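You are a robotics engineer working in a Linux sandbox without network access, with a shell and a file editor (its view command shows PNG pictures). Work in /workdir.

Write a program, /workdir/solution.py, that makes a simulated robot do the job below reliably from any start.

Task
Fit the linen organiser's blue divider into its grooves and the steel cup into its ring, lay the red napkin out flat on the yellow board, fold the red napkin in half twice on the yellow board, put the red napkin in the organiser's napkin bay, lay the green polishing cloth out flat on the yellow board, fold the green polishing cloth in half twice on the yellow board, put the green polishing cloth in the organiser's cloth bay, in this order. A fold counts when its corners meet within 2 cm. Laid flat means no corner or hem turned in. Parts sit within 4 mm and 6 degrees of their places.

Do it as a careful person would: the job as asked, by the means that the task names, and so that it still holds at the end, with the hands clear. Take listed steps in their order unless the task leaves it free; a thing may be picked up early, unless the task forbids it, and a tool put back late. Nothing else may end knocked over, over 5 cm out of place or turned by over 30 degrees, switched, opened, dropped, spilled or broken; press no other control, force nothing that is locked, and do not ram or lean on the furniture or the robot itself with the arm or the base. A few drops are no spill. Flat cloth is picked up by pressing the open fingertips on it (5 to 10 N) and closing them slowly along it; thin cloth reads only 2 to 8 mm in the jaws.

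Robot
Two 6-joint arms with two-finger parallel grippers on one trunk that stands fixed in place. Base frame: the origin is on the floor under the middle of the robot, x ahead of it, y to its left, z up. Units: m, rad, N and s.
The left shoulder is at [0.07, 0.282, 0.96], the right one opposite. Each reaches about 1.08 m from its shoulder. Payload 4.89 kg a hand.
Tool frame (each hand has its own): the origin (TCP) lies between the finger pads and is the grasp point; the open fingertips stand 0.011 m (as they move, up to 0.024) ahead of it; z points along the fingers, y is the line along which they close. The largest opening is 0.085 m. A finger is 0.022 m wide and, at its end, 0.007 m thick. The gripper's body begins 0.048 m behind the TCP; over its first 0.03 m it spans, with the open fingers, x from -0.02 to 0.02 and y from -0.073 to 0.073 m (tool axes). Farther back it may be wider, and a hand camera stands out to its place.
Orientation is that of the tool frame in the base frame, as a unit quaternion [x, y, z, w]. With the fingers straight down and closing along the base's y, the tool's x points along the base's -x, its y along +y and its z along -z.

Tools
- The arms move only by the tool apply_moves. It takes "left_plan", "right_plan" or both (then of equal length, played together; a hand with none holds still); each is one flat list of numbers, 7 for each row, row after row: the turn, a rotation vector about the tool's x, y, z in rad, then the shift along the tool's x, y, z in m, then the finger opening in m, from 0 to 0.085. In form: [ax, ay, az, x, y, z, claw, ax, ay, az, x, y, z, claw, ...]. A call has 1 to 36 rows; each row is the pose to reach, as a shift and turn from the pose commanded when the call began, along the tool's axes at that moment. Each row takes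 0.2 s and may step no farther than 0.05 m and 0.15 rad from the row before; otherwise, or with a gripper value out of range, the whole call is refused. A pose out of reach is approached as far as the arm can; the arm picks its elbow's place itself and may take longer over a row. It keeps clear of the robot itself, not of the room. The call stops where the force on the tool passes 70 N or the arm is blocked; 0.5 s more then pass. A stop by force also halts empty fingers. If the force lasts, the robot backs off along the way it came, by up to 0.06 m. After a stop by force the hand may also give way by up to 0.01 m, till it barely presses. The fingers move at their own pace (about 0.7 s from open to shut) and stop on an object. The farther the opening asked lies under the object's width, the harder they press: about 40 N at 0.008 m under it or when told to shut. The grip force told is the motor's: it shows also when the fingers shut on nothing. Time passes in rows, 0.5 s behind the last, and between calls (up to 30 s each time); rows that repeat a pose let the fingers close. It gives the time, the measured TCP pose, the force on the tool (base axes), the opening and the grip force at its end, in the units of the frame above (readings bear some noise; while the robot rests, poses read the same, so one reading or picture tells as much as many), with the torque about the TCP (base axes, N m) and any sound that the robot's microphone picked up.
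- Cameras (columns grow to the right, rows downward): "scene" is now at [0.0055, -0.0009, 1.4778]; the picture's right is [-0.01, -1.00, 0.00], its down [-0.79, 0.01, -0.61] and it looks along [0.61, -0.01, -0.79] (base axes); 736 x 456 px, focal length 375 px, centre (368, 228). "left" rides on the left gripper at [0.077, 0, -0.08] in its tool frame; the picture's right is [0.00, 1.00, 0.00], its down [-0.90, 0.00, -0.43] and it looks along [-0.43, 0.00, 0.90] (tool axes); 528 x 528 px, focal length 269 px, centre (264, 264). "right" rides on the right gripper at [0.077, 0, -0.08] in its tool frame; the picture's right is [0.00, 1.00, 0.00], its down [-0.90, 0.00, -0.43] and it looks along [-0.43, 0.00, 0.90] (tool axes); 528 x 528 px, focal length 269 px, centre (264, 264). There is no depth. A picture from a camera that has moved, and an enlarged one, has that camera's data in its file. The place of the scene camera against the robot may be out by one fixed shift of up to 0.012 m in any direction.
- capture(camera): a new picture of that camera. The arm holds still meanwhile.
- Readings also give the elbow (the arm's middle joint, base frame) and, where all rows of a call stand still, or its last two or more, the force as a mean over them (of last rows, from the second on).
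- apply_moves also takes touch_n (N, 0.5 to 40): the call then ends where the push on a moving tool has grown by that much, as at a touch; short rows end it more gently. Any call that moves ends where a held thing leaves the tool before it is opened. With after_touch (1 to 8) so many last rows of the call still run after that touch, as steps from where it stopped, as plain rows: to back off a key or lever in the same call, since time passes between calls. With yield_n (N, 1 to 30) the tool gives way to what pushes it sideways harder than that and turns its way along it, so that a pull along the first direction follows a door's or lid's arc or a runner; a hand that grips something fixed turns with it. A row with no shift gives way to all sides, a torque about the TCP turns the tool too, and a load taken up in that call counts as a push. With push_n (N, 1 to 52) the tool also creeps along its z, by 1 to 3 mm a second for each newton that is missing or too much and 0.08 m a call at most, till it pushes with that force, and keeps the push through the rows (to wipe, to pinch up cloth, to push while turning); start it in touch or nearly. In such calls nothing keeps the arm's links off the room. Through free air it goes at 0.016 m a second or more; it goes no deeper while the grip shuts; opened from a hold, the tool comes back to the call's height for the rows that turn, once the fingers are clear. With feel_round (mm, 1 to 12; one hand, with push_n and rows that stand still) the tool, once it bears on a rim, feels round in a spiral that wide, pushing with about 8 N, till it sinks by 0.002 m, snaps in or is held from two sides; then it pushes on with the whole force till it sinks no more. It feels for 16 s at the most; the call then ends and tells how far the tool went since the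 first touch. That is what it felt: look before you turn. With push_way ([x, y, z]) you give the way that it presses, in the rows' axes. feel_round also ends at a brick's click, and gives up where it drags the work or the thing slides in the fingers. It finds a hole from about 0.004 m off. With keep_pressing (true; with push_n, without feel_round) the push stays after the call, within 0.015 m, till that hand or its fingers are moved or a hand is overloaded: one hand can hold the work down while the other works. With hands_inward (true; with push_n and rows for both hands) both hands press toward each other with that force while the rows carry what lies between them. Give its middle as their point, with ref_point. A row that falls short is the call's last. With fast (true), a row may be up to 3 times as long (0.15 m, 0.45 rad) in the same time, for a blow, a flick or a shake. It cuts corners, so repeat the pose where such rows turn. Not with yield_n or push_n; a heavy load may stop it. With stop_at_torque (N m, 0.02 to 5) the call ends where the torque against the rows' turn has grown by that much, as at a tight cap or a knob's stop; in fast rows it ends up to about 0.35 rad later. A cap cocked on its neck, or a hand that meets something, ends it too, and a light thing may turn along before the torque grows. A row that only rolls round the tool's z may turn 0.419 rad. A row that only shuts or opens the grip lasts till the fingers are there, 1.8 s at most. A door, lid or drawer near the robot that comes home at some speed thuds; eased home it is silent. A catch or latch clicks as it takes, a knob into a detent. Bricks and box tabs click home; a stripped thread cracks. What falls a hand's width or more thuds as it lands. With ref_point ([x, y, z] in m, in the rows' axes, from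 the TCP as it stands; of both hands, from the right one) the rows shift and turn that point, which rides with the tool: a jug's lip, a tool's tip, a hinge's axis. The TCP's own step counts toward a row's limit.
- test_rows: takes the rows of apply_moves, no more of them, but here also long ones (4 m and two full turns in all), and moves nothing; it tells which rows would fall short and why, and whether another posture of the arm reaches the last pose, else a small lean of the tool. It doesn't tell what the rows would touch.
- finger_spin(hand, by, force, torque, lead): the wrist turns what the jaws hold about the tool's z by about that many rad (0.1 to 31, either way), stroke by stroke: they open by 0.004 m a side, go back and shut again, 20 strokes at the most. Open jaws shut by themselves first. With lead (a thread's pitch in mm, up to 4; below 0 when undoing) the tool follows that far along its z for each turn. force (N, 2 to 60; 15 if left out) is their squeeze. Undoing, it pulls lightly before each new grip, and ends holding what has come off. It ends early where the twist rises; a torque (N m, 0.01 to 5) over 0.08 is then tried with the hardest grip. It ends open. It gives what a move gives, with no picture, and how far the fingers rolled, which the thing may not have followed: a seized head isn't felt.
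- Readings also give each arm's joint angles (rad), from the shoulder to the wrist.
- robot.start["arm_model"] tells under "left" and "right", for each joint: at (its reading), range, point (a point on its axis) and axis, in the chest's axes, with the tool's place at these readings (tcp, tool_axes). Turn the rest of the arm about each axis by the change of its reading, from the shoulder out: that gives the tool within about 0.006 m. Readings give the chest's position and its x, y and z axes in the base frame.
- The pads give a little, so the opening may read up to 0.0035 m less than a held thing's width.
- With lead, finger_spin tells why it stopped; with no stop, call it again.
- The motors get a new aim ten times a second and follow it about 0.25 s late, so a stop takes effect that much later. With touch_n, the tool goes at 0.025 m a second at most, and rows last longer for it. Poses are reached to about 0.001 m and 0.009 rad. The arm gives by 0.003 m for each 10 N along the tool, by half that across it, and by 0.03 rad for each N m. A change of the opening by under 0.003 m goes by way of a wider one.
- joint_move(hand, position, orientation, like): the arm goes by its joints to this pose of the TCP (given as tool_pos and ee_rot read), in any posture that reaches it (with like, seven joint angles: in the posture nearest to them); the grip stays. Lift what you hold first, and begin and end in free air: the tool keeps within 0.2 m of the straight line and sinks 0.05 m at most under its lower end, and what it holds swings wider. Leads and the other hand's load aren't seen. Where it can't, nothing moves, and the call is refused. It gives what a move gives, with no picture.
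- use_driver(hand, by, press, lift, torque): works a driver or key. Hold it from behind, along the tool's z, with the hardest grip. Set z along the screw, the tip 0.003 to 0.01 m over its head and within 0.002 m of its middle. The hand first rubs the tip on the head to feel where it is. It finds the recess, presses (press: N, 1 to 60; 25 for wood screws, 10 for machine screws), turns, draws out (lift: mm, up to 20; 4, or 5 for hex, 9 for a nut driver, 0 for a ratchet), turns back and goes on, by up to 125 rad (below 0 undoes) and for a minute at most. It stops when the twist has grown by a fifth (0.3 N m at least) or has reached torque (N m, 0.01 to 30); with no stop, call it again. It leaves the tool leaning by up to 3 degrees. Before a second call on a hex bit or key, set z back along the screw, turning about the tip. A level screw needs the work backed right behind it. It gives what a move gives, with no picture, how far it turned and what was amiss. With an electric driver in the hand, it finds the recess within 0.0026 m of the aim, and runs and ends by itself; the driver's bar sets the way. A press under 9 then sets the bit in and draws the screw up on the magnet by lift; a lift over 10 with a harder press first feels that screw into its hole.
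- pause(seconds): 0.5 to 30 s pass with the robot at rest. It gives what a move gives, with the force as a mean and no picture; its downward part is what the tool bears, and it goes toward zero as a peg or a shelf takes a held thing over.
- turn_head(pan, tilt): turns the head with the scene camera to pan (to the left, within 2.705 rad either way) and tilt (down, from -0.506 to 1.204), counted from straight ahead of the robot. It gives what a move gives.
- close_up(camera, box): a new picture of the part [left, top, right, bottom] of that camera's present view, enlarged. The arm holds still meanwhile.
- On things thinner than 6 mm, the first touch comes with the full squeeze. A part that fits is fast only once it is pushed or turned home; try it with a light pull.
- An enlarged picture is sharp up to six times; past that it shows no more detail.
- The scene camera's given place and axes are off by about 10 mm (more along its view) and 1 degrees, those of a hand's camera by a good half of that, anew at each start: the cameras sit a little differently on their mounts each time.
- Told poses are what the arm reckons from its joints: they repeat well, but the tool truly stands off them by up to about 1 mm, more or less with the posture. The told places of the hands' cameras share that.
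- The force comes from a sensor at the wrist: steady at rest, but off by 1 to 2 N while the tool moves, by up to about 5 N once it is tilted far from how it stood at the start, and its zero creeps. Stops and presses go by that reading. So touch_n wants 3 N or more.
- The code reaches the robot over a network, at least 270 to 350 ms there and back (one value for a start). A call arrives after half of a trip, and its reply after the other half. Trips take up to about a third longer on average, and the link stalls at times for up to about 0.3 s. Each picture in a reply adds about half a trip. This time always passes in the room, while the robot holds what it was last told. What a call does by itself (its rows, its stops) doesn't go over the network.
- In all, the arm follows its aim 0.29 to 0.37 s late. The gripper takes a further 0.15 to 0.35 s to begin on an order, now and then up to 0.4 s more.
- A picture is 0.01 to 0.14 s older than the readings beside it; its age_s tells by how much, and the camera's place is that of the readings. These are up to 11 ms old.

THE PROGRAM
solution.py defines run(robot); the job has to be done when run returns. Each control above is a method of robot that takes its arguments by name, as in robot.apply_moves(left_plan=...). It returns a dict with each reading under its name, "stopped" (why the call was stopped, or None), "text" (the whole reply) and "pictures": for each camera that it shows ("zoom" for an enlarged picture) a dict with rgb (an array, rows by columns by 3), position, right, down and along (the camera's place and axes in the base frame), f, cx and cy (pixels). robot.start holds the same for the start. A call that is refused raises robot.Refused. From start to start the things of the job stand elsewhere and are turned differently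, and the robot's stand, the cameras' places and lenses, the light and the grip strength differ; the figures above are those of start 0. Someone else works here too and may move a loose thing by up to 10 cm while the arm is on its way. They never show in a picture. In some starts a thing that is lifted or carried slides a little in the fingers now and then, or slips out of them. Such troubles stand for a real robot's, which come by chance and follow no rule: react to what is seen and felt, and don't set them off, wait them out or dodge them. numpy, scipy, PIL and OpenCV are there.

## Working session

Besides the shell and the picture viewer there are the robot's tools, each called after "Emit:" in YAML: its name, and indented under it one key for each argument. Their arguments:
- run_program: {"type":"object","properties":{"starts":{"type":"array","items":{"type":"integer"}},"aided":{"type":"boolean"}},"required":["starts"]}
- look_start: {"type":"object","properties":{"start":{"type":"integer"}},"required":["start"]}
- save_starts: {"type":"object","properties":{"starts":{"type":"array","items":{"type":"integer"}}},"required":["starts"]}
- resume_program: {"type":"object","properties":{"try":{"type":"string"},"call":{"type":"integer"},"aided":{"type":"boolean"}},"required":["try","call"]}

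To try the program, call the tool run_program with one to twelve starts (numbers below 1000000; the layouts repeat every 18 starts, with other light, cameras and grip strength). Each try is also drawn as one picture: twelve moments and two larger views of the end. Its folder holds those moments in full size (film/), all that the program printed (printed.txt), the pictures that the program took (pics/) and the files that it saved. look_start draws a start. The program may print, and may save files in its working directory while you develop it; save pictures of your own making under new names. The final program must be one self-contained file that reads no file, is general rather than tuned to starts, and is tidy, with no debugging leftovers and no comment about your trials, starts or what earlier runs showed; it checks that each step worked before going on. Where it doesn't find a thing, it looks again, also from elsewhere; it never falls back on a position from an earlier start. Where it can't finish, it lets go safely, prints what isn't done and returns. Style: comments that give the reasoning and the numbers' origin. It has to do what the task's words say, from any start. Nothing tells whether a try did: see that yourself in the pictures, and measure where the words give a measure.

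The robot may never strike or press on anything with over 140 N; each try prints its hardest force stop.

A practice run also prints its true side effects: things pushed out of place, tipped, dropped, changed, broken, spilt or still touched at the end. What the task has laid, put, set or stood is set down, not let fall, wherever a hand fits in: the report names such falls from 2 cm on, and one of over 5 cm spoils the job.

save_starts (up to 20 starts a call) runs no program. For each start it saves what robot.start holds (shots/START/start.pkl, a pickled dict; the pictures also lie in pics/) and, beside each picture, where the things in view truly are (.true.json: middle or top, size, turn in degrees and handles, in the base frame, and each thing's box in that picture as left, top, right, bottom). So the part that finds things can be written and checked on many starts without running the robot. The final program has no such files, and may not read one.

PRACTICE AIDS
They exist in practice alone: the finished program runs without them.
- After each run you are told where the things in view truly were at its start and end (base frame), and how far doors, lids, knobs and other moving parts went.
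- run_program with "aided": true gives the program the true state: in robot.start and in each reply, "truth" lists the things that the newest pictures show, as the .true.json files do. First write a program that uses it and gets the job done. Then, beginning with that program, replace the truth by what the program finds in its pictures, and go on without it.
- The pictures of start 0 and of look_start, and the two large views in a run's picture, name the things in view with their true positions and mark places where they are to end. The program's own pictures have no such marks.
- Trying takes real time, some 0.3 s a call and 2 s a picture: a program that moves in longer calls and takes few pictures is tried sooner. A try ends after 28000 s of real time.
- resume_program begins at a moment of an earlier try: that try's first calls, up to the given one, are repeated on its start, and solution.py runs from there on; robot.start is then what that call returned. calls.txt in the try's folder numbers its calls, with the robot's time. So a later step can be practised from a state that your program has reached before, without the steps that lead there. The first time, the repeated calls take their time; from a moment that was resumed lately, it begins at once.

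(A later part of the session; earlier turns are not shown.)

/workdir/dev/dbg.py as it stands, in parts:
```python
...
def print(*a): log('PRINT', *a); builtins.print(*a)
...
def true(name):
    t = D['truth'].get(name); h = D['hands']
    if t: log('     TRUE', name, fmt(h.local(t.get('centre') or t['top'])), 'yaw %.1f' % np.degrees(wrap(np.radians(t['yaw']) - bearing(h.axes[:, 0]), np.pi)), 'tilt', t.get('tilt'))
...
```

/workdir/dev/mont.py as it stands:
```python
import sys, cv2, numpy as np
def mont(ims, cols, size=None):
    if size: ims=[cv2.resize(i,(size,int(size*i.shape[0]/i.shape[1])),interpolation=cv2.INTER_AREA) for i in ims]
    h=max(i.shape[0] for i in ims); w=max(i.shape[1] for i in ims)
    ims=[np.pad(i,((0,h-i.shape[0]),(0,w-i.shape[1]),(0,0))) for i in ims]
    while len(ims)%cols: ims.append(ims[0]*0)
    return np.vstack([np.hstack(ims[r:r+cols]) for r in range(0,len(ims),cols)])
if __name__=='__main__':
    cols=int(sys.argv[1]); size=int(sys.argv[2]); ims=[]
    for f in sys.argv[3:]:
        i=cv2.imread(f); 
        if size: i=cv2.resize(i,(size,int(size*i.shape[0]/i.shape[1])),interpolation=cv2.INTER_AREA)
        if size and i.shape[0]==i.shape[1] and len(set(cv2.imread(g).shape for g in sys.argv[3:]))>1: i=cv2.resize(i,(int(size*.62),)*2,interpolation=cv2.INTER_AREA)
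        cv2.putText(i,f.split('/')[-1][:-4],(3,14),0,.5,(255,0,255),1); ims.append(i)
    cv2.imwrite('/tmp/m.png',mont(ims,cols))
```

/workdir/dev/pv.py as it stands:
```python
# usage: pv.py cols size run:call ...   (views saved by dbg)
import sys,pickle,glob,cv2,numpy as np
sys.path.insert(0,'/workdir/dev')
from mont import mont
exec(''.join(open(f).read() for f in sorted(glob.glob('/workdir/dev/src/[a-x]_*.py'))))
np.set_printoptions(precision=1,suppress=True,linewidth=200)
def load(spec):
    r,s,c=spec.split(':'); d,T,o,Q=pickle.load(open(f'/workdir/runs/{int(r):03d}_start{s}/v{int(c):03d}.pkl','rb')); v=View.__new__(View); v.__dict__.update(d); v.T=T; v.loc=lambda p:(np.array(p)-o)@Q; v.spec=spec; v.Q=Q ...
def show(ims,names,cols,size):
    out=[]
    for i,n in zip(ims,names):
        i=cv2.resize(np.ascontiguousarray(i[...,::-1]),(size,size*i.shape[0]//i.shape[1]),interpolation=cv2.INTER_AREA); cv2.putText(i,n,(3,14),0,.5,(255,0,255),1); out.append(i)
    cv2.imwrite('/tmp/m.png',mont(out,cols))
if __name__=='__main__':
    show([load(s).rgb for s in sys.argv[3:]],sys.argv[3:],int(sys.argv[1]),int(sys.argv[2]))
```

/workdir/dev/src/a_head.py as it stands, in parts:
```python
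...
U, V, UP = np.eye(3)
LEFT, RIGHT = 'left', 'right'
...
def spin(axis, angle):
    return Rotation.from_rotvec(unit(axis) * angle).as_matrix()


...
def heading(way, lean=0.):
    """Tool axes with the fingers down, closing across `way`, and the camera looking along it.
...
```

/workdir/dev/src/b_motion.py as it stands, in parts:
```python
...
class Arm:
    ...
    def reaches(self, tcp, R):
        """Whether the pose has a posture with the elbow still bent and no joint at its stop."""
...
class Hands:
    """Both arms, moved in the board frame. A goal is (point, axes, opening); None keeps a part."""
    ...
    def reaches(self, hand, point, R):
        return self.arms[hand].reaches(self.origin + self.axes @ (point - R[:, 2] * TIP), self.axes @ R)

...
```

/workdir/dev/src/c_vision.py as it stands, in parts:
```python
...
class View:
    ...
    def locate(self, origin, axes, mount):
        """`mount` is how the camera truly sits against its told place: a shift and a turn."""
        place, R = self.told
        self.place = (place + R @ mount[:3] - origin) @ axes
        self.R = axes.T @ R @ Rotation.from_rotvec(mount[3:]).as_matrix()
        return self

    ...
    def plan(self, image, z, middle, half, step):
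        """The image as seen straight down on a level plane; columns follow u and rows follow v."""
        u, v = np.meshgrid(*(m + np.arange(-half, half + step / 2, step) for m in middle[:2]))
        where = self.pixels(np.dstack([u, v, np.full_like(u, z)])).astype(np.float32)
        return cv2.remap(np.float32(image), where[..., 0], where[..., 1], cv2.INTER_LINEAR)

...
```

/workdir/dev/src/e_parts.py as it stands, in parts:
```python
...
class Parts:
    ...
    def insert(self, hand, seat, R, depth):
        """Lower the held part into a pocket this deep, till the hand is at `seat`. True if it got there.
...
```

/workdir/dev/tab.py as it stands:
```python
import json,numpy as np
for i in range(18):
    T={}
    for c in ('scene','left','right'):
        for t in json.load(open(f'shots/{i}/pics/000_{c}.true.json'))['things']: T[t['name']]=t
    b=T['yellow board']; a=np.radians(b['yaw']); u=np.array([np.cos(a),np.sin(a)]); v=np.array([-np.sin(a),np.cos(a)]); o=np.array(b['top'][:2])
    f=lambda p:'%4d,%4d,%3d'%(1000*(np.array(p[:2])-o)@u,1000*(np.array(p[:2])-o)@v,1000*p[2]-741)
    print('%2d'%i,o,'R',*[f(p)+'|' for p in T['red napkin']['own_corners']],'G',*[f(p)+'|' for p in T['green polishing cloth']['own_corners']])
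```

```bash
cd /workdir; cat dev/src/c_vision.py dev/src/d_eyes.py
```

```text
# ---------------------------------------------------------------- seeing

# Hue range (degrees) and least saturation; wide enough for the cameras' colour casts.
# The blue limit leaves out the pale blue of the next table.
COLOURS = {'yellow': (40, 72, .24), 'red': (-20, 16, .42), 'green': (110, 180, .20), 'blue': (190, 235, .34)}


def disc(radius):
    return cv2.getStructuringElement(cv2.MORPH_ELLIPSE, (2 * radius + 1,) * 2)


def blobs(mask):
    """The outer contours in a mask, largest first."""
    found = cv2.findContours(mask.astype(np.uint8), cv2.RETR_EXTERNAL, cv2.CHAIN_APPROX_NONE)[0]
    return sorted((contour[:, 0] for contour in found), key=cv2.contourArea, reverse=True)


def rectangle(points):
    """Middle, angle of the long side and (long, short) sizes of the least rectangle round the points."""
    middle, size, angle = cv2.minAreaRect(np.float32(points)[:, :2] * 1000)
    angle = np.radians(angle) + (np.pi / 2 if size[1] > size[0] else 0)
    return flat(middle) / 1000, wrap(angle, np.pi), np.sort(size)[::-1] / 1000


class View:
    """A picture with its camera, which `locate` sets in the board frame."""

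    def __init__(self, camera, picture):
        self.camera, self.rgb, self.f = camera, picture['rgb'], picture['f']
        self.centre = np.array([picture['cx'], picture['cy']]) - .5
        self.told = np.array(picture['position']), np.column_stack([picture[k] for k in ('right', 'down', 'along')])
        self.outlines = {}

    def locate(self, origin, axes, mount):
        """`mount` is how the camera truly sits against its told place: a shift and a turn."""
        place, R = self.told
        self.place = (place + R @ mount[:3] - origin) @ axes
        self.R = axes.T @ R @ Rotation.from_rotvec(mount[3:]).as_matrix()
        return self

    def pixels(self, points):
        seen = (points - self.place) @ self.R
        return self.centre + self.f * seen[..., :2] / np.maximum(seen[..., 2:], 1e-3)

    def cast(self, pixels, z):
        """Where the pixels' rays meet the level plane at this height."""
        rays = np.c_[(pixels - self.centre) / self.f, np.ones(len(pixels))] @ self.R.T
        return self.place + rays * ((z - self.place[2]) / np.minimum(rays[:, 2:], -1e-3))

    def plan(self, image, z, middle, half, step):
        """The image as seen straight down on a level plane; columns follow u and rows follow v."""
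        u, v = np.meshgrid(*(m + np.arange(-half, half + step / 2, step) for m in middle[:2]))
        where = self.pixels(np.dstack([u, v, np.full_like(u, z)])).astype(np.float32)
        return cv2.remap(np.float32(image), where[..., 0], where[..., 1], cv2.INTER_LINEAR)

    def mask(self, colour):
        low, high, least = COLOURS[colour]
        smooth = cv2.GaussianBlur(np.float32(self.rgb) / 255, (0, 0), .8)
        hue, saturation, value = np.moveaxis(cv2.cvtColor(smooth, cv2.COLOR_RGB2HSV), -1, 0)
        return ((hue - low) % 360 < high - low) & (saturation > least) & (value > .15)

    def outline(self, colour):
        """Points where the colour falls to half its strength, to a quarter of a pixel."""
        if colour not in self.outlines:
            r, g, b = np.moveaxis(cv2.GaussianBlur(np.float32(self.rgb), (0, 0), .7), -1, 0)
            strength = {'yellow': g - b, 'red': r - g, 'green': g - r}[colour]
            inner = cv2.erode(np.float32(self.mask(colour)), disc(1))
            level = cv2.blur(strength * inner, (21, 21)) / np.maximum(cv2.blur(inner, (21, 21)), 1e-3)
            share = cv2.resize(np.where(level > 5, strength / np.maximum(level, 5), 0), None, fx=4, fy=4)
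            edges = [(edge[::16] - 1.5) / 4 for edge in blobs(share > .5) if cv2.contourArea(edge) > 2000]
            self.outlines[colour] = self.within(np.vstack(edges + [np.zeros((0, 2))]))
        return self.outlines[colour]

    def within(self, pixels):
        return pixels[((pixels > 3) & (pixels < np.array(self.rgb.shape[1::-1]) - 4)).all(1)]

    def outside(self, colour, z, middle, yaw, half):
        """The colour's outline on a plane, and how many pixels it lies outside a rectangle there."""
        points = self.cast(self.outline(colour), z)
        beyond = (np.abs(((points - middle) @ spin(UP, yaw))[:, :2]) - half).max(1)
        return points, beyond * self.f / np.linalg.norm(points - self.place, axis=1)

    def board_errors(self):
        """The cloths hide the board's -u edge, so that one is left out."""
        points, errors = self.outside('yellow', 0, 0, 0, BOARD)
        return np.where(points[:, 0] > -.09, errors, 1e3)

    def label_errors(self, organiser):
        middle, yaw = flat(organiser), organiser[2]
        return np.concatenate([self.outside(colour, FLOOR, middle + spin(UP, yaw) @ place, yaw, LABEL)[1]
                               for colour, place in LABELS.items()])

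    def organiser_guess(self):
        """The organiser's (u, v, yaw) from a patch of the size of one of its labels, or None."""
        for colour, place in LABELS.items():
            for edge in blobs(cv2.morphologyEx(np.uint8(self.mask(colour)), cv2.MORPH_CLOSE, disc(2)))[:8]:
                middle, yaw, size = rectangle(self.cast(edge, FLOOR))
                if np.abs(size / LABEL / 2 - 1).max() < .17 and middle[0] > BOARD[0] and abs(yaw) < .7:
                    return np.r_[(middle - spin(UP, yaw) @ place)[:2], yaw]
        return None

    def divider_errors(self, edge, middle, R):
        """How many pixels each edge point lies outside the outline of a divider in this pose."""
        signs = np.array([(a, b, c) for a in (-1, 1) for b in (-1, 1) for c in (-1, 1)])
        corners = self.pixels(middle + (signs * DIVIDER) @ R.T)
        hull = corners[cv2.convexHull(np.float32(corners), returnPoints=False)[:, 0]]
        sides = np.roll(hull, -1, 0) - hull
        normals = sides[:, ::-1] * [1, -1] / np.linalg.norm(sides, axis=1)[:, None]
        return (edge @ normals.T - (hull * normals).sum(1)).max(1)

    def divider_edge(self):
        pieces = [edge for edge in blobs(self.mask('blue')) if len(edge) > 60]
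        return self.within(np.vstack(pieces + [np.zeros((0, 2))]))[::2]

    def upright_divider(self, foot):
        """The (u, v, yaw) of the divider, standing with its lower edge at this height, or None."""
        edge, best = self.divider_edge(), (0, None)

        def errors(x):
            return self.divider_errors(edge, flat(x) + UP * (foot + DIVIDER[2]), spin(UP, x[2]))
        for piece in blobs(self.mask('blue'))[:3]:
            top = self.cast(piece, foot + 2 * DIVIDER[2])
            middle, yaw, size = rectangle(top)
            if not .09 < size[0] < .22:
                continue
            # Cast on the plane of the top edge, the side face falls toward the camera.
            away = spin(UP, yaw) @ V
            away *= np.sign(away @ (middle - self.place))
            middle = middle + away * (size[1] / 2 - DIVIDER[1])
            pose = fit(errors, [*middle[:2], yaw], [.03, .03, .2], (30, 20, 12, 8, 5, 3, 3, 3))
            best = max(best, ((np.abs(errors(pose)) < 2).sum() * 2 / len(piece), pose), key=lambda b: b[0])
        # The face that the yellow board lights may not show as blue, and then half the outline fits.
        return best[1] if best[0] > .33 else None

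    def divider_ends(self, pose, foot):
        """Where the divider's top edge ends, along its length from `pose`; nan for an end out of view."""
        turn, along = spin(UP, pose[2]), np.arange(-.11, .11, .0002)
        line = flat(pose) + UP * (foot + 2 * DIVIDER[2]) + np.outer(along, turn @ U)
        where = np.float32([self.pixels(line + turn @ V * side) for side in (-.001, 0, .001)])
        blue = cv2.remap(np.float32(self.rgb[..., 2]) - self.rgb[..., 0], where[..., 0], where[..., 1],
                         cv2.INTER_LINEAR, borderValue=np.nan).mean(0)
        ends = []
        for order in (slice(None), slice(None, None, -1)):
            strength = np.nan_to_num(blue[order])
            near = np.argmax(strength > 45)
            # Half way between the ground and the edge's own blue, 2 to 5 mm inside.
            level = (strength[near + 10:near + 25].mean() + strength[max(near - 20, 0)]) / 2 if near < 600 else np.inf
            first = np.argmax(strength > level)
            ends.append(along[order][first] if first > 10 and np.isfinite(blue[order][first - 10]) else np.nan)
        return np.array(ends)

    def cloth(self, colour, low=(-.5, -.4), high=(.17, .4)):
        """The outline of the largest piece of this cloth between two places, or None."""
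        def above(mask):
            return np.uint8(self.plan(mask, .002, (0, 0), .5, .001) > .5)
        places = np.dstack(np.meshgrid(*[np.arange(-500, 501) / 1000] * 2))
        piece = above(self.mask(colour)) & ((places > low) & (places < high)).all(2)
        piece = cv2.morphologyEx(cv2.morphologyEx(piece, cv2.MORPH_OPEN, disc(1)), cv2.MORPH_CLOSE, disc(9))
        # The green cloth has a pale border, 10 mm wide. On the board, a hem ends where the yellow begins.
        piece = cv2.dilate(piece, np.ones((21, 21) if colour == 'green' else (1, 1)))
        piece |= cv2.dilate(piece, disc(5)) & (np.abs(places) < BOARD - .003).all(2)
        piece &= ~above(np.any([self.mask(other) for other in COLOURS if other != colour], 0))
        edges = blobs(cv2.morphologyEx(piece, cv2.MORPH_OPEN, disc(1)))
        if edges and cv2.contourArea(edges[0]) > 7000:     # mm2; a label has 5300
            return np.c_[edges[0] / 1000 - .5, np.zeros(len(edges[0]))]
        return None

    def rim_scores(self, z, middle, half, step):
        """For each place in a square, the share of a circle of the cup's size that shows as an edge."""
        margin = int(round(CUP_RADIUS / step)) + 4
        image = cv2.GaussianBlur(self.plan(np.sqrt(self.rgb / 255), z, middle, half + margin * step, step), (0, 0), .8)
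        gu, gv = (cv2.Sobel(image, cv2.CV_32F, *order, scale=1 / 8) for order in ((1, 0), (0, 1)))
        # Edge directions as doubled angles: the steel is lighter than its ground here, darker there.
        cosine, sine, power = (gu * gu - gv * gv).sum(2), (2 * gu * gv).sum(2), (gu * gu + gv * gv).sum(2)
        power += (12 * step) ** 2 * 3
        u, v = np.meshgrid(*[np.arange(-margin, margin + 1) * step] * 2)
        ring = np.exp(-((np.hypot(u, v) - CUP_RADIUS + .0005) / .0012) ** 2)
        angle = 2 * np.arctan2(v, u)
        scores = sum(cv2.filter2D(part / power, -1, np.float32(ring * wave(angle) / ring.sum()))
                     for part, wave in ((cosine, np.cos), (sine, np.sin)))
        return scores[margin:-margin, margin:-margin]


def cup_rim(views, z, middle, half, step=.001):
    """The best place for the cup's rim at this height in a square, and its score from 0 to 1."""
    scores = np.mean([view.rim_scores(z, middle, half, step) for view in views], 0)
    row, column = np.unravel_index(scores.argmax(), scores.shape)
    return flat(middle) + flat(np.array([column, row]) * step - half), scores.max()


class Eyes:
    """Takes pictures, and finds the board frame and how the hand cameras sit on their mounts."""

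    # Camera place, heading and lean of the survey. Opposite headings tell a camera's own shift
    # from the board's, and the spread of places tells its roll from the board's turn.
    SURVEY = {
        RIGHT: [((.17, -.10, .27), V, 0), ((.26, -.07, .20), V, 0), ((.25, 0, .27), -U, 0), ((.12, .02, .20), U, 0),
                ((.03, 0, .27), U, 0), ((-.06, .04, .24), V, .2)],
        LEFT: [((-.08, -.03, .22), V, 0), ((-.10, 0, .27), U, 0), ((-.03, .18, .27), -V, 0), ((-.12, .15, .22), U, 0),
               ((-.30, .02, .30), U, 0)]}

    def __init__(self, hands):
        self.hands = hands
        self.mounts = {camera: np.zeros(6) for camera in (LEFT, RIGHT, 'scene')}
        self.organiser = None       # (u, v, yaw)

    def placed(self, view):
        return view.locate(self.hands.origin, self.hands.axes, self.mounts[view.camera])

    def snap(self, camera):
        return self.placed(View(camera, self.hands.call('capture', camera=camera)['pictures'][camera]))

    def look(self, hand, place, way, lean=0.):
        """Bring a hand's camera to this place and take a picture."""
        R = heading(way, lean)
        self.hands.travel({hand: (np.array(place) - R @ CAMERA, R, OPEN)})
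        return self.snap(hand)

    def in_organiser(self, place):
        return flat(self.organiser) + spin(UP, self.organiser[2]) @ place

    def sight_board(self):
        """A first board frame from the head camera, good to some 3 cm. The labels tell which way is u."""
        hands, view = self.hands, self.snap('scene')
        heights = np.arange(.55, .95, .002)
        for edge in blobs(view.mask('yellow'))[:2]:
            # The board's known size tells its height.
            view.locate(np.zeros(3), np.eye(3), np.zeros(6))
            z = min(heights, key=lambda z: abs(rectangle(view.cast(edge, z))[2].sum() - 2 * BOARD.sum()))
            middle, yaw, size = rectangle(view.cast(edge, z))
            for quarter in range(4 if np.abs(size - 2 * BOARD).max() < .02 else 0):
                origin, axes = middle + UP * z, spin(UP, yaw + quarter * np.pi / 2)
                self.organiser = view.locate(origin, axes, np.zeros(6)).organiser_guess()
                if self.organiser is not None:
                    hands.origin, hands.axes = origin, axes
                    return True
        return False

    def find_board(self):
        hands = self.hands
        if self.sight_board():
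            return
        # The hands may hide the labels: take them up and aside, then look round.
        hands.go({hand: [(flat(hands.pos(hand)) + UP * 1.08, None, None), (np.array([.5, side, 1.08]), None, None)]
                  for hand, side in ((LEFT, .42), (RIGHT, -.5))})
        for pan, tilt in ((0, .9), (-.3, .8), (.3, .8), (-.8, .8), (.8, .8), (0, .6)):
            hands.call('turn_head', pan=pan, tilt=tilt)
            if self.sight_board():
                return
        raise Unfinished('the yellow board and the organiser were not found')

    def touch_board(self):
        """No picture from above tells the board's height from the camera's, so feel it."""
        hands = self.hands
        hands.travel({RIGHT: (np.array([.03, -.04, .07]), heading(V), 0.)})
        for _ in range(3):
            if hands.go({RIGHT: (hands.pos(RIGHT) - UP * .05, None, None)}, step=.005, touch_n=4):
                hands.press(RIGHT, 4, 5)
                hands.origin = hands.origin + UP * hands.pos(RIGHT)[2]
                return
        raise Unfinished('the board was not felt where it was seen')

    def calibrate(self, views):
        """Fit the board frame, the organiser and both camera mounts to the edges in these pictures."""
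        hands = self.hands
        origin, axes = hands.origin, hands.axes

        def errors(x, labels):
            hands.origin, hands.axes = origin + axes @ flat(x), axes @ spin(UP, x[2])
            self.organiser, self.mounts[LEFT], self.mounts[RIGHT] = x[3:6], x[6:12], x[12:18]
            # The last two numbers are how far each camera's blur moves an edge, in pixels.
            return np.concatenate([
                np.r_[self.placed(view).board_errors(), view.label_errors(self.organiser) if labels else []]
                - x[18 + (view.camera == RIGHT)] for view in views])
        spread = [.03, .03, .05] * 2 + [.005, .005, .01, .008, .008, .008] * 2 + [.3, .3]
        # The board comes first: the labels are narrower than the first frame may be off.
        x = fit(lambda x: errors(x, False), np.zeros(20), spread, (60, 50, 40, 30, 20, 12, 8, 5))
        errors(x, False)
        guesses = [guess for guess in (view.organiser_guess() for view in views) if guess is not None]
        if not guesses:
            return False
        x[3:6] = np.median(guesses, 0)
        x = fit(lambda x: errors(x, True), x, spread, (10, 8, 5, 3, 2, 2, 1.5, 1.5))
        misfit = np.abs(errors(x, True))
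        # With a right fit, most points that lie near an edge lie on it.
        return (misfit < 1).sum() > max(120 * len(views), .7 * (misfit < 4).sum())

    def survey(self):
        hands = self.hands
        self.find_board()
        hands.park(*HANDS)
        self.touch_board()
        for _ in range(2):
            views = []
            for hand, stations in self.SURVEY.items():
                views += [self.look(hand, *station) for station in stations]
                hands.park(hand)
            if self.calibrate(views):
                return
        raise Unfinished('the pictures of the board and the organiser do not agree')

    def find_organiser(self):
        """The organiser is loose, so look anew where its labels are. A cloth may cover one of them."""
        self.hands.park(LEFT)
        for stations in ((((.17, -.10, .27), V), ((.12, .02, .20), U), ((.26, -.07, .20), V)), (((.12, -.05, .36), U),)):
            views = [self.look(RIGHT, *station) for station in stations]
            guesses = [guess for guess in (view.organiser_guess() for view in views) if guess is not None]
            if guesses:
                self.organiser = fit(lambda x: np.concatenate([view.label_errors(x) for view in views]),
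                                     np.median(guesses, 0), [.02, .02, .1], (12, 8, 5, 3, 2, 2))
                return
        raise Unfinished('the organiser was not found')
```

```bash
cd /workdir; cat dev/src/e_parts.py; cat dev/x5.py; cat dev/plan.py dev/lv.sh dev/lvn.sh; python3 - <<'E'
import json
t=json.load(open('/workdir/shots/0/pics/000_scene.true.json')) if __import__('os').path.exists('/workdir/shots/0/pics/000_scene.true.json') else None
print(type(t))
if t:
    for x in (t if isinstance(t,list) else t.get('things',[])):
        if 'napkin' in x['name'] or 'organ' in x['name']: print(json.dumps(x)[:900])
E
```

```text
# ---------------------------------------------------------------- the divider and the cup

class Parts:
    """Fits the two rigid parts. Each has about 1 mm of play in its place."""

    BITE = .027     # how far the fingertips reach down past a part's top; the cup allows 0.028
    HOVER = .055    # the fingertips' height over the grasp, for the last look

    def __init__(self, hands, eyes):
        self.hands, self.eyes = hands, eyes

    def take(self, hand, point, R, least, most):
        """Come down on a part and close on it. False if it is not there with the right width."""
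        hands, claw = self.hands, self.hands.claw[hand]
        hands.go({hand: (point + UP * (self.BITE + .012), R, None)}, hold=1)
        hands.go({hand: (point, R, None)}, step=.005, hold=1, touch_n=6)
        if np.linalg.norm(hands.pos(hand) - point) < .003:
            hands.grip(0, hand)
            if least < hands.gap(hand) < most:
                return True
            hands.grip(claw, hand)
        hands.go({hand: (point + UP * self.HOVER, R, None)})
        return False

    def insert(self, hand, seat, R, depth):
        """Lower the held part into a pocket this deep, till the hand is at `seat`. True if it got there.

        The organiser is loose and the divider turns in the fingers under 2 N at one end. So the part
        goes only 2 mm in at first, and is led round on the rim till the force is gone.
        """
        hands = self.hands
        for _ in range(2):      # the second move takes out what the first one missed
            hands.go({hand: (seat + UP * (depth + .003), R, None)}, step=.01, hold=3)
        free, before = hands.force(hand)[2], UP * .005
        for offset in [np.zeros(3)] + [spin(UP, turn * np.pi / 4) @ U * radius
                                       for radius in (.0012, .0024) for turn in range(8)]:
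            if hands.go({hand: (hands.pos(hand) + offset - before, None, None)}, step=.002, hold=4):
                return False
            before = offset
            if hands.force(hand)[2] - free < .7:
                hands.go({hand: (hands.pos(hand) - UP * (depth + .002), None, None)}, step=.004, touch_n=6)
                hands.press(hand, 10, 6)
                return hands.gap(hand) > .001 and hands.pos(hand)[2] - seat[2] < .004
        return False

    def let_go(self, hand, claw):
        hands = self.hands
        hands.go({hand: (hands.pos(hand) + UP * .003, None, None)})
        hands.grip(claw, hand)
        hands.go({hand: (hands.pos(hand) + UP * self.HOVER, None, None)}, step=.02, hold=1)

    def put_back(self, hand, point, R, claw):
        """Stand a part where it was taken from, to take it anew."""
        hands = self.hands
        hands.go({hand: [(flat(hands.pos(hand)) + UP * (point[2] + .045), None, None), (point + UP * .045, R, None),
                         (point + UP * .025, R, None)]}, step=.025, hold=2)
        hands.go({hand: (point - UP * .004, R, None)}, step=.004, touch_n=8)
        self.let_go(hand, claw)

    # The divider is held by its faces, with the camera on the side away from the robot: there the
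    # camera rises as the hand leans out to reach the grooves.

    def divider_grasp(self, pose, offset, lean):
        turn = spin(UP, pose[2])
        height = DIVIDER_FOOT + 2 * DIVIDER[2] - self.BITE
        return flat(pose) + turn @ U * offset + UP * height, turn @ heading(-U, -lean)

    def divider_hold(self, pose):
        """The hand, and the most central and upright hold, that reaches both the divider and its grooves."""
        for lean, offset in ((0, 0), (.2, -.01), (.35, -.02), (.5, -.03), (.65, -.05), (.8, -.05)):
            for hand in (RIGHT, LEFT):
                holds = [self.divider_grasp(place, offset, lean) for place in (pose, self.eyes.organiser)]
                if all(self.hands.reaches(hand, point + UP * rise, R) for point, R in holds for rise in (0, self.HOVER)):
                    return hand, offset, lean
        raise Unfinished('no hand reaches both the divider and its grooves')

    def find_divider(self):
        for hand, place, way in ((LEFT, (-.05, .14, .26), U), (RIGHT, (.15, -.05, .30), V), (LEFT, (-.2, .05, .33), U)):
            self.hands.park(*set(HANDS) - {hand})
            pose = self.eyes.look(hand, place, way).upright_divider(DIVIDER_FOOT)
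            if pose is not None:
                return pose
        raise Unfinished('the divider was not found standing')

    def fit_divider(self):
        hands, eyes = self.hands, self.eyes
        pose = None
        for _ in range(8):
            pose = self.find_divider() if pose is None else pose
            hand, offset, lean = self.divider_hold(pose)
            hands.park(*set(HANDS) - {hand})
            point, R = self.divider_grasp(pose, offset, lean)
            hands.travel({hand: (point + UP * self.HOVER, R, .06)})
            view = eyes.snap(hand)
            aim, pose = pose, view.upright_divider(DIVIDER_FOOT)
            if pose is None or np.linalg.norm((pose - aim)[:2]) > .01:
                continue
            ends = view.divider_ends(pose, DIVIDER_FOOT)
            if abs(ends[1] - ends[0] - 2 * DIVIDER[0]) < .005:
                pose[:2] += (spin(UP, pose[2]) @ U * ends.mean())[:2]
            point, R = self.divider_grasp(pose, offset, lean)
            if not self.take(hand, point, R, .001, .008):
                continue
            point, R = hands.pos(hand), hands.rot(hand)
            offset = (point - flat(pose)) @ spin(UP, pose[2]) @ U
            seat, turned = self.divider_grasp(eyes.organiser, offset, lean)
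            seat[2] = point[2] + FLOOR - DIVIDER_FOOT
            eyes.snap(hand)
            hands.go({hand: [(point + UP * .038, None, None), (seat + UP * .039, turned, None)]}, step=.025, hold=2)
            if hands.gap(hand) < .001:
                hands.grip(.06, hand)
                pose = None
                continue
            eyes.snap(hand)
            if self.insert(hand, seat, turned, WALL - FLOOR):
                self.let_go(hand, .04)
                return eyes.snap(hand).upright_divider(FLOOR)
            self.put_back(hand, point, R, .06)
            eyes.find_organiser()

    # The cup is held across, with the hand leaning straight away from its arm's base if need be.

    def cup_grasp(self, hand, place, foot, lean):
        return flat(place) + UP * (foot + CUP_HEIGHT - self.BITE), heading(self.hands.outward(hand, place), lean)

    def cup_hold(self, place):
        for lean in (0, .15, .3, .45, .6):
            for hand in HANDS:
                holds = [self.cup_grasp(hand, at, TABLE, lean) for at in (place, self.eyes.in_organiser(RING))]
                if all(self.hands.reaches(hand, point + UP * rise, R) for point, R in holds for rise in (0, self.HOVER)):
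                    return hand, lean
        raise Unfinished('no hand reaches both the cup and its ring')

    def find_cup(self):
        """Where the cup stands, and whether the green hem is at its wall.

        Only the cup's rim is a circle of its size in the same place from two sides.
        """
        self.hands.park(RIGHT)
        for middle, half in (((-.11, .17), .14), ((-.1, .05), .25)):
            views = [self.eyes.look(LEFT, (middle[0] - .06, middle[1] + side, .16 + half), U) for side in (-.05, .03)]
            place, score = cup_rim(views, TABLE + CUP_HEIGHT, middle, half)
            if score > .5:
                cloth = views[1].cloth('green')
                return place, cloth is not None and np.linalg.norm(cloth - place, axis=1).min() < CUP_RADIUS + .008
        raise Unfinished('the cup was not found standing')

    def take_cup(self, hand, place, R):
        """Aim anew from right above the cup and take it. Returns the grasp point, or None."""
        hands, height = self.hands, ground(place) + CUP_HEIGHT
        hands.park(*set(HANDS) - {hand})
        hands.travel({hand: (place + UP * (height - self.BITE + self.HOVER), R, OPEN)})
        place, score = cup_rim([self.eyes.snap(hand)], height, place, .012, .0004)
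        point = place + UP * (height - self.BITE)
        return point if score > .45 and self.take(hand, point, R, .044, .054) else None

    def free_cup(self, place):
        """A hem that is caught on the cup would come along with it, but it slides off over the rim.

        So tip the cup toward the cloth, hold the cloth down, draw the cup away and stand it on the board.
        """
        hands = self.hands
        lean = next((lean for lean in (.5, .4, .3) if hands.reaches(LEFT, place + UP * .1, heading(-U, lean))), .2)
        R, tilt = heading(-U, lean), lean + .9      # past a lean of 0.9 the forearm nears the table
        point = self.take_cup(LEFT, place, R)
        if point is None:
            return
        edge = flat(point) - U * CUP_RADIUS + UP * TABLE
        turns = [(part, spin(-V, tilt * part)) for part in np.linspace(0, 1, 15)]
        arc = [(edge + UP * .003 + np.array([.04, 0, .012]) * part + turn @ (point - edge), turn @ R, 0.)
               for part, turn in turns]
        if not hands.play({LEFT: arc}):
            pin, pinning = place + np.array([-.06, -.11, TABLE]), heading(V, .6)
            hands.travel({RIGHT: (pin + np.array([0, -.06, .1]), pinning, .02)}, hold=0)
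            hands.go({RIGHT: [(pin + UP * height, None, None) for height in (.025, .015, .008)]}, hold=1)
            hands.press(RIGHT, 8, 6)
            hands.go({LEFT: (hands.pos(LEFT) + U * .09, None, None)}, step=.005, touch_n=8)
            hands.go({RIGHT: (pin + np.array([0, -.06, .1]), None, None)}, step=.025)
            hands.park(RIGHT)
        if hands.gap(LEFT) > .04:
            spot = np.array([-.04, .09, CUP_HEIGHT - self.BITE])
            hands.go({LEFT: [(flat(hands.pos(LEFT)) * [1, 0, 0] + spot * [0, 1, 1] + UP * .012, None, None),
                             (spot + UP * .012, R, None)]}, step=.015, hold=1)
            hands.go({LEFT: (spot - UP * .003, None, None)}, step=.004, touch_n=5)
        self.let_go(LEFT, OPEN)

    def fit_cup(self):
        hands, eyes = self.hands, self.eyes
        for _ in range(8):
            place, caught = self.find_cup()
            if caught:
                self.free_cup(place)
                continue
            eyes.find_organiser()
            hand, lean = self.cup_hold(place)
            R = self.cup_grasp(hand, place, TABLE, lean)[1]
            point = self.take_cup(hand, place, R)
            if point is None:
                continue
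            seat, turned = self.cup_grasp(hand, eyes.in_organiser(RING), FLOOR, lean)
            hands.go({hand: [(flat(point) + UP * (seat[2] + .031), None, None), (seat + UP * .031, turned, None)]},
                     step=.02, hold=1)
            if hands.gap(hand) < .04:
                hands.grip(OPEN, hand)
            elif self.insert(hand, seat, turned, RING_TOP - FLOOR):
                self.let_go(hand, OPEN)
                return cup_rim([eyes.snap(hand)], FLOOR + CUP_HEIGHT, seat, .012, .0004)
            else:
                self.put_back(hand, point, R, OPEN)
        raise Unfinished('the cup would not go into its ring')


def cs(): return D['hands'].local(D['truth'][NAME[0]]['own_corners'])
def run(robot):
    hands, eyes, cl = setup(robot)
    try:
        N, claw, lL, lR, dL, dR, anchor = map(float, next_variant().split(','))
        corners = corners_of(eyes.snap(RIGHT).cloth('red')); c = cs(); cl.PINCH = N
        ends = (corners[0] + corners[1]) / 2, (corners[2] + corners[3]) / 2
        line = np.cross(UP, unit(corners[1] + corners[2] - corners[0] - corners[3]))
        spots = {LEFT: (ends[1] - line * dL + UP * .002, heading(-line, lL)), RIGHT: (ends[1] - line * dR + UP * .002, heading(line, lR))}
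        trail = np.cross(line, UP)
        cl.pinch(spots, claw); eyes.snap(LEFT); tc('pinched'); log('    moved', np.round((cs() - c)[:, 0] * 1000), np.round((cs() - c)[:, 1] * 1000), 'dist', np.round((cs() - hands.pos(LEFT)) @ trail * 1000))
        ridge, roll = claw / 2, .6
        hang, starts = .125 - ridge, {hand: (hands.pos(hand), hands.rot(hand)) for hand in spots}; end = -hang - .005
        def through(stops, step, hold=0):
            hands.go({hand: [(point + trail * x + UP * z, spin(np.cross(-UP, trail), roll * part) @ R, None) for x, z, part in stops] for hand, (point, R) in starts.items()}, step=step, hold=hold)
        through([(0, hang + .02, 0), (end + hang + .05, hang + .02, 0)], .015, 2); tc('up')
        through([(end + hang + .04, hang - .004, 0), (end + hang + .01, hang - .012, .3), (end + hang * .55, hang * .5, .7), (end, .015, 1)], .012); tc('down'); eyes.snap(LEFT)
        hands.grip(.03, *spots)
        through([(end - ridge - .02, .024, 1), (end - ridge - .04, .07, 1)], .01)
        corners = corners_of(cl.find('red')); tc('FOLDED')
        way = unit(corners[0] + corners[1] - corners[2] - corners[3]); side = np.cross(UP, way); R = heading(way); cl.PINCH = 8
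        point = corners[2] + way * .05 - side * .062 + UP * .004
        cl.pinch({RIGHT: (point, R)}, OPEN, side * anchor); tc('held'); eyes.snap(RIGHT)
        bay = eyes.in_organiser(BAYS['red']) + UP * .005 + V * .012 + U * anchor * .0425
        hands.go({RIGHT: (hands.pos(RIGHT) + UP * .09, None, None)}, step=.015); hands.go({RIGHT: (bay + UP * .09, heading(-V), None)}, step=.025, hold=3)
        hands.go({RIGHT: (bay + UP * .003, None, None)}, step=.01); tc('set')
        cl.sweep([RIGHT], 0, OPEN, 8, U * anchor); cl.rise(RIGHT); eyes.look(RIGHT, bay + UP * .2 + V * .06, -V); tc('STOWED')
    except Exception: log(traceback.format_exc())
import sys; sys.path.insert(0,'/workdir/dev')
from pv import *
ims=[];specs=sys.argv[2:]
for s in specs:
    v=load(s); im=v.plan(v.rgb,.002,(0,0),.16,.0006)
    if im[...,0].mean()>im[...,1].mean()*1.25:
        g=im[...,0]*.5+im[...,1]*.5; m=(im[...,0]>im[...,1]*1.6); lo,hi=np.percentile(g[m],[.5,99.5]); g=np.clip((g-lo)/(hi-lo),0,1)*255; im=np.where(m[...,None],g[...,None],im)
    ims.append(np.uint8(im[::-1]))
show(ims,specs,int(sys.argv[1]),min(534,1650//int(sys.argv[1])))
#!/bin/bash
# last run: log and views
cd /workdir; d=$(ls -d runs/* | tail -1); cut -c1-200 $d/log.txt; python3 dev/pv.py ${1:-5} ${2:-320} $(ls $d/v*.pkl | sed 's/runs.\([0-9]*\)_start\([0-9]*\).v\([0-9]*\).pkl/\1:\2:\3/')
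#!/bin/bash
# last n runs: logs and views
cd /workdir; ds=$(ls -d runs/* | tail -$1); for d in $ds; do echo $d; grep -v "as much as" $d/log.txt | grep -v "TRUE\|seen" | cut -c1-170; done
python3 dev/pv.py ${2:-5} ${3:-300} $(for d in $ds; do ls $d/v*.pkl | tail -n +${4:-1}; done | sed 's/runs.\([0-9]*\)_start\([0-9]*\).v\([0-9]*\).pkl/\1:\2:\3/')
<class 'dict'>
{"name": "red napkin", "centre": [0.476, 0.061, 0.739], "corners": [[0.448, -0.091, 0.698], [0.644, 0.02, 0.747], [0.512, 0.231, 0.741], [0.304, 0.094, 0.717]], "top_z": 0.747, "own_corners": [[0.304, 0.094, 0.717], [0.448, -0.091, 0.698], [0.644, 0.02, 0.747], [0.512, 0.231, 0.741]], "lies_open": 1.0, "box": [277, 198, 400, 331]}
{"name": "organiser's napkin bay", "top": [0.87, -0.3, 0.745], "size": [0.166, 0.166], "yaw": -45.0}
{"name": "organiser's cloth bay", "top": [0.993, -0.177, 0.745], "size": [0.166, 0.166], "yaw": -45.0}
{"name": "linen organiser", "centre": [0.91, -0.217, 0.757], "size": [0.235, 0.35, 0.035], "yaw": -45.0, "tilt": 0, "foot_top_z": [0.74, 0.775], "box": [367, 84, 505, 170]}
```

```bash
cd /workdir; cat dev/pv.py; ls runs | tail -40 | tr '\n' ' '; ls runs/038_start137 | head -60 | tr '\n' ' '; python3 - <<'E'
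import json
t=json.load(open('/workdir/shots/0/pics/000_scene.true.json'))
print(t.keys())
for x in t['things']: print(x['name'], x.get('centre') or x.get('top'), x.get('size'))
E
python3 dev/tab.py
```

```text
# usage: pv.py cols size run:call ...   (views saved by dbg)
import sys,pickle,glob,cv2,numpy as np
sys.path.insert(0,'/workdir/dev')
from mont import mont
exec(''.join(open(f).read() for f in sorted(glob.glob('/workdir/dev/src/[a-x]_*.py'))))
np.set_printoptions(precision=1,suppress=True,linewidth=200)
def load(spec):
    r,s,c=spec.split(':'); d,T,o,Q=pickle.load(open(f'/workdir/runs/{int(r):03d}_start{s}/v{int(c):03d}.pkl','rb')); v=View.__new__(View); v.__dict__.update(d); v.T=T; v.loc=lambda p:(np.array(p)-o)@Q; v.spec=spec; v.Q=Q; return v
def show(ims,names,cols,size):
    out=[]
    for i,n in zip(ims,names):
        i=cv2.resize(np.ascontiguousarray(i[...,::-1]),(size,size*i.shape[0]//i.shape[1]),interpolation=cv2.INTER_AREA); cv2.putText(i,n,(3,14),0,.5,(255,0,255),1); out.append(i)
    cv2.imwrite('/tmp/m.png',mont(out,cols))
if __name__=='__main__':
    show([load(s).rgb for s in sys.argv[3:]],sys.argv[3:],int(sys.argv[1]),int(sys.argv[2]))
021_start4 022_start100 022_start101 022_start102 022_start103 022_start104 022_start116 023_start116 025_start116 026_start116 027_start116 028_start116 029_start108 029_start111 029_start113 029_start117 029_start119 029_start124 030_start111 031_start111 032_start111 033_start111 034_start111 035_start111 036_start111 037_start111 038_start126 038_start127 038_start128 038_start129 038_start131 038_start133 038_start134 038_start135 038_start137 038_start138 038_start141 038_start142 039_start137 040_start137 calls.txt film film.png log.txt pics printed.txt solution.py v001.pkl v008.pkl v010.pkl v012.pkl v014.pkl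 v016.pkl v018.pkl v021.pkl v023.pkl v025.pkl v027.pkl v029.pkl v032.pkl v035.pkl v039.pkl v041.pkl v051.pkl v054.pkl v056.pkl v058.pkl v075.pkl v077.pkl v080.pkl v082.pkl v084.pkl v086.pkl v099.pkl v102.pkl v109.pkl v115.pkl v126.pkl v137.pkl v148.pkl v151.pkl v157.pkl v164.pkl v175.pkl v186.pkl v197.pkl dict_keys(['time_s', 'things'])
divider [0.856, 0.049, 0.773] [0.165, 0.005, 0.055]
straw cup [0.77, 0.16, 0.775] [0.05, 0.05, 0.07]
red napkin [0.476, 0.061, 0.739] None
yellow board [0.721, -0.081, 0.744] [0.304, 0.294]
organiser's napkin bay [0.87, -0.3, 0.745] [0.166, 0.166]
green polishing cloth [0.612, 0.219, 0.739] None
organiser's cloth bay [0.993, -0.177, 0.745] [0.166, 0.166]
measure leaflet [0.956, 0.459, 0.873] [0.42, 0.193, 0.265]
linen organiser [0.91, -0.217, 0.757] [0.235, 0.35, 0.035]
divider rest [0.856, 0.049, 0.75] [0.1, 0.044, 0.02]
 0 [ 0.721 -0.081] R -418,-171,-24| -185,-200,-43| -125,  16,  6| -368,  72,  0| G -406,  -4,-26| -159,   4,  4| -166, 266,  0| -405, 257,-32|
 1 [ 0.721 -0.01 ] R -365,-198,-40| -116,-193,-32| -124,  36,  4| -373,  26,  0| G -405,   0, -7| -147,  21,  6| -163, 283,  0| -408, 262,-30|
 2 [ 0.686 -0.045] R -403,-200,-14| -156,-198,-39| -134,  26,  7| -381,  46,  0| G -411,  19,-43| -182, -21,  0| -137, 236,  0| -393, 276, -9|
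 3 [ 0.651 -0.01 ] R -357,-208,-32| -111,-183, -1| -149,  66,  5| -394,  25, -1| G -407,  19,-34| -169,  25,  1| -171, 287,  0| -406, 280,-38|
 4 [ 0.651 -0.081] R -372,-184,  0| -123,-183, -1| -120,  68,  4| -369,  67,  0| G -406,  33,-51| -188,  -5,  0| -146, 253,  0| -398, 284,-23|
 5 [ 0.686 -0.187] R -410,-197,-11| -164,-193,-47| -132,  20,  7| -379,  48,  0| G -405, -19, -8| -149,   6,  6| -171, 267,  0| -410, 242,-33|
 6 [0.651 0.061] R -379,-202,-35| -130,-197,-24| -143,  43,  7| -391,  28, -1| G -409,  16,-30| -167,  13,  2| -160, 276,  0| -406, 279,-26|
 7 [ 0.686 -0.187] R -418,-175,-30| -187,-204,-36| -136,  23,  8| -381,  71,  0| G -417,  31,-34| -176,   0,  1| -139, 259,  0| -392, 284,-24|
 8 [ 0.757 -0.045] R -410,-178,-24| -171,-192, -2| -154,  59,  0| -398,  72,-12| G -415,  14,-25| -167,  12,  1| -161, 274,  0| -404, 275,-31|
 9 [ 0.721 -0.01 ] R -412,-194, -8| -165,-200,-20| -149,  43,  5| -395,  56, -5| G -412,  -7,-11| -156,  13,  4| -173, 274,  0| -408, 253,-38|
10 [0.721 0.061] R -360,-200,-42| -114,-192, -9| -146,  55,  6| -392,  21, -1| G -409,  -7, -7| -151,   1,  5| -156, 264,  0| -411, 254,-17|
11 [ 0.651 -0.151] R -376,-178,  0| -127,-190, -2| -111,  60,  4| -361,  72,  0| G -414,  24,-30| -169,   4,  1| -146, 263,  0| -400, 278,-23|
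12 [ 0.651 -0.01 ] R -415,-193, -6| -168,-198,-42| -133,  23,  7| -380,  55,  0| G -392,  14,  1| -132,  12,  8| -126, 275,  0| -386, 276, -5|
13 [0.686 0.025] R -416,-198, -7| -168,-200,-31| -148,  33,  5| -395,  51, -3| G -419,  26,-20| -166,  18,  1| -156, 281,  0| -403, 274,-36|
14 [ 0.721 -0.081] R -406,-194,-31| -159,-195,-43| -142,  25,  6| -391,  40, -1| G -411, -15, -3| -153, -38,  5| -126, 222,  0| -385, 246,  0|
15 [ 0.651 -0.01 ] R -413,-204,-36| -165,-196,-33| -168,  33,  0| -408,  27,-22| G -417,  -7,-26| -169, -16,  1| -157, 245,  0| -410, 254,-19|
16 [ 0.615 -0.116] R -412,-203, -8| -164,-199,-10| -164,  49,  0| -410,  47,-11| G -405, -12, -2| -146,   0,  6| -152, 261,  0| -409, 251,-11|
17 [0.651 0.061] R -406,-202,-29| -173,-200,-23| -163,  41,  0| -410,  48, -9| G -392, -17,  1| -134,  15,  6| -164, 276,  0| -411, 243,-24|
```

```bash
cd /workdir; cat > /tmp/e.py <<'E'
import sys; sys.path.insert(0,'/workdir/dev')
from pv import *
ims=[];names=[]
for s in (126,127,128,129,131,133,134,135,137,138,141,142):
    v=load(f'38:{s}:14')
    fin=load(f'38:{s}:32')
    w=v
    w.locate(*pickle.load(open(f'/workdir/dev/state/{s}.pkl','rb'))[:2],pickle.load(open(f'/workdir/dev/state/{s}.pkl','rb'))[2][v.camera])
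    im=w.plan(w.rgb,-.004,(0,-.12),.16,.001)
    im=np.uint8(im[::-1]).copy()
    r=int(round((.04+.178)*1000)); im[r,::6]=(255,0,255)
    ims.append(im); names.append(str(s%18))
show(ims,names,6,270)
E
python3 /tmp/e.py
```

```text
Traceback (most recent call last):
  File "/tmp/e.py", line 6, in <module>
    fin=load(f'38:{s}:32')
  File "/workdir/dev/pv.py", line 8, in load
    r,s,c=spec.split(':'); d,T,o,Q=pickle.load(open(f'/workdir/runs/{int(r):03d}_start{s}/v{int(c):03d}.pkl','rb')); v=View.__new__(View); v.__dict__.update(d); v.T=T; v.loc=lambda p:(np.array(p)-o)@Q; v.spec=spec; v.Q=Q; return v
                                               ~~~~^^^^^^^^^^^^^^^^^^^^^^^^^^^^^^^^^^^^^^^^^^^^^^^^^^^^^^^^^^^^^^^
FileNotFoundError: [Errno 2] No such file or directory: '/workdir/runs/038_start129/v032.pkl'
```

View /tmp/m.png

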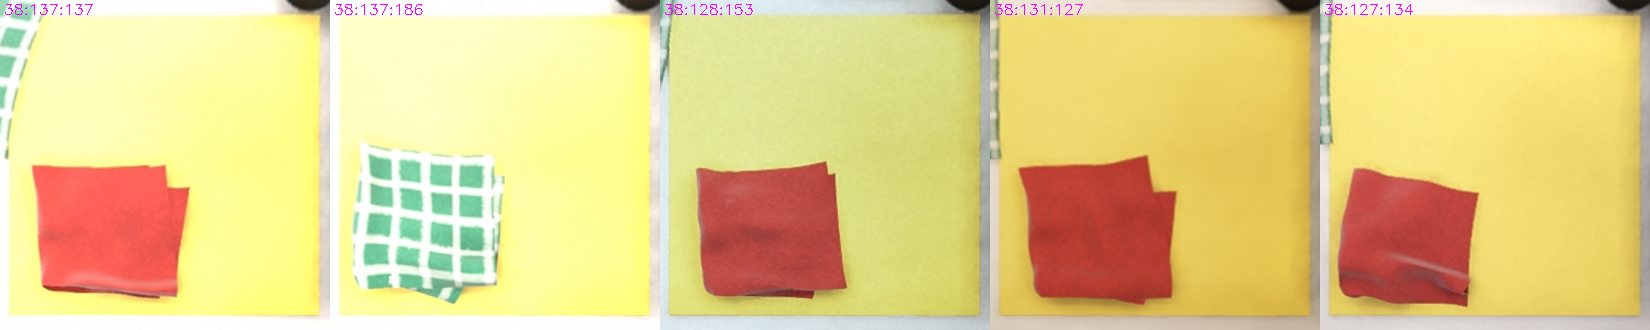

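```bash
cd /workdir; cat > /tmp/e.py <<'E'
import sys; sys.path.insert(0,'/workdir/dev')
from pv import *
ims=[];names=[]
for s in (126,127,128,129,131,133,134,135,137,138,141,142):
    fs=sorted(glob.glob(f'/workdir/runs/038_start{s}/v*.pkl'))
    w=load(f'38:{s}:{int(fs[9][-7:-4])}')
    st=pickle.load(open(f'/workdir/dev/state/{s}.pkl','rb'))
    w.locate(*st[:2],st[2][w.camera])
    im=w.plan(w.rgb,-.004,(0,-.12),.16,.001)
    im=np.uint8(im[::-1]).copy()
    r=int(round((.04+.178)*1000)); im[r,::6]=(255,0,255)
    ims.append(im); names.append(str(s%18))
show(ims,names,6,270)
E
python3 /tmp/e.py
```

```text
(no output)
```

View /tmp/m.png

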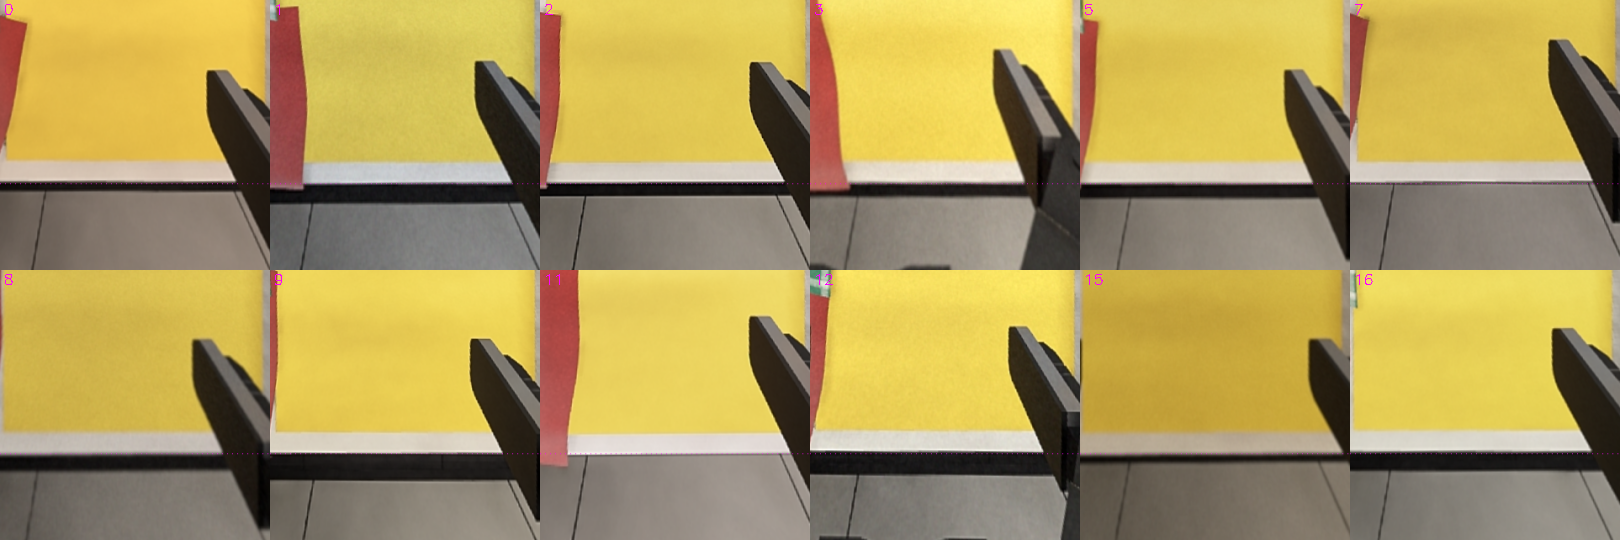

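```bash
cd /workdir
cat > dev/reach.py <<'E'
import sys; sys.path.insert(0,'/workdir/dev')
from pv import *
import json
def H(n):
    class R: start=pickle.load(open(f'/workdir/shots/{n}/start.pkl','rb'))
    h=Hands(R); t=[x for x in json.load(open(f'/workdir/shots/{n}/pics/000_scene.true.json'))['things'] if x['name']=='yellow board'][0]
    h.origin=np.array(t['centre'] if 'centre' in t else t['top']); h.axes=spin(UP,-np.pi/4); return h
HS=[H(n) for n in range(18)]
def rolled(cam,way,a): return spin(np.cross(-UP,way),a)@heading(cam)
def chk(tag,hand,p,R):
    bad=[n for n,h in enumerate(HS) if not h.reaches(hand,np.array(p,float),R)]
    print(tag,hand,p,'bad',bad)
E
cat > /tmp/r.py <<'E'
from reach import *
for a in (.8,1.0,1.2):
    for u in (-.36,-.11,0): chk(a,LEFT,(u,-.18,0),rolled(U,V,a))
    for u in (-.15,0,.11): chk(a,RIGHT,(u,-.18,0),rolled(-U,V,a))
for a in (0,.3,.8):
    for z,u in ((.28,-.06),(.14,.07),(.02,-.06)):
        chk(('u',a),LEFT,(u,.11,z),rolled(-V,U,a)); chk(('u',a),RIGHT,(u,-.11,z),rolled(V,U,a))
for a in (0,.3,.8):
    chk(('v',a),RIGHT,(.11,.125,.28),rolled(-U,V,a)); chk(('v',a),LEFT,(-.11,.125,.28),rolled(U,V,a))
E
cd dev; PYTHONPATH=/workdir/dev python3 /tmp/r.py
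```

```text
Traceback (most recent call last):
  File "/tmp/r.py", line 1, in <module>
    from reach import *
  File "/workdir/dev/reach.py", line 2, in <module>
    from pv import *
  File "/workdir/dev/pv.py", line 2, in <module>
    import sys,pickle,glob,cv2,numpy as np
ModuleNotFoundError: No module named 'cv2'
```

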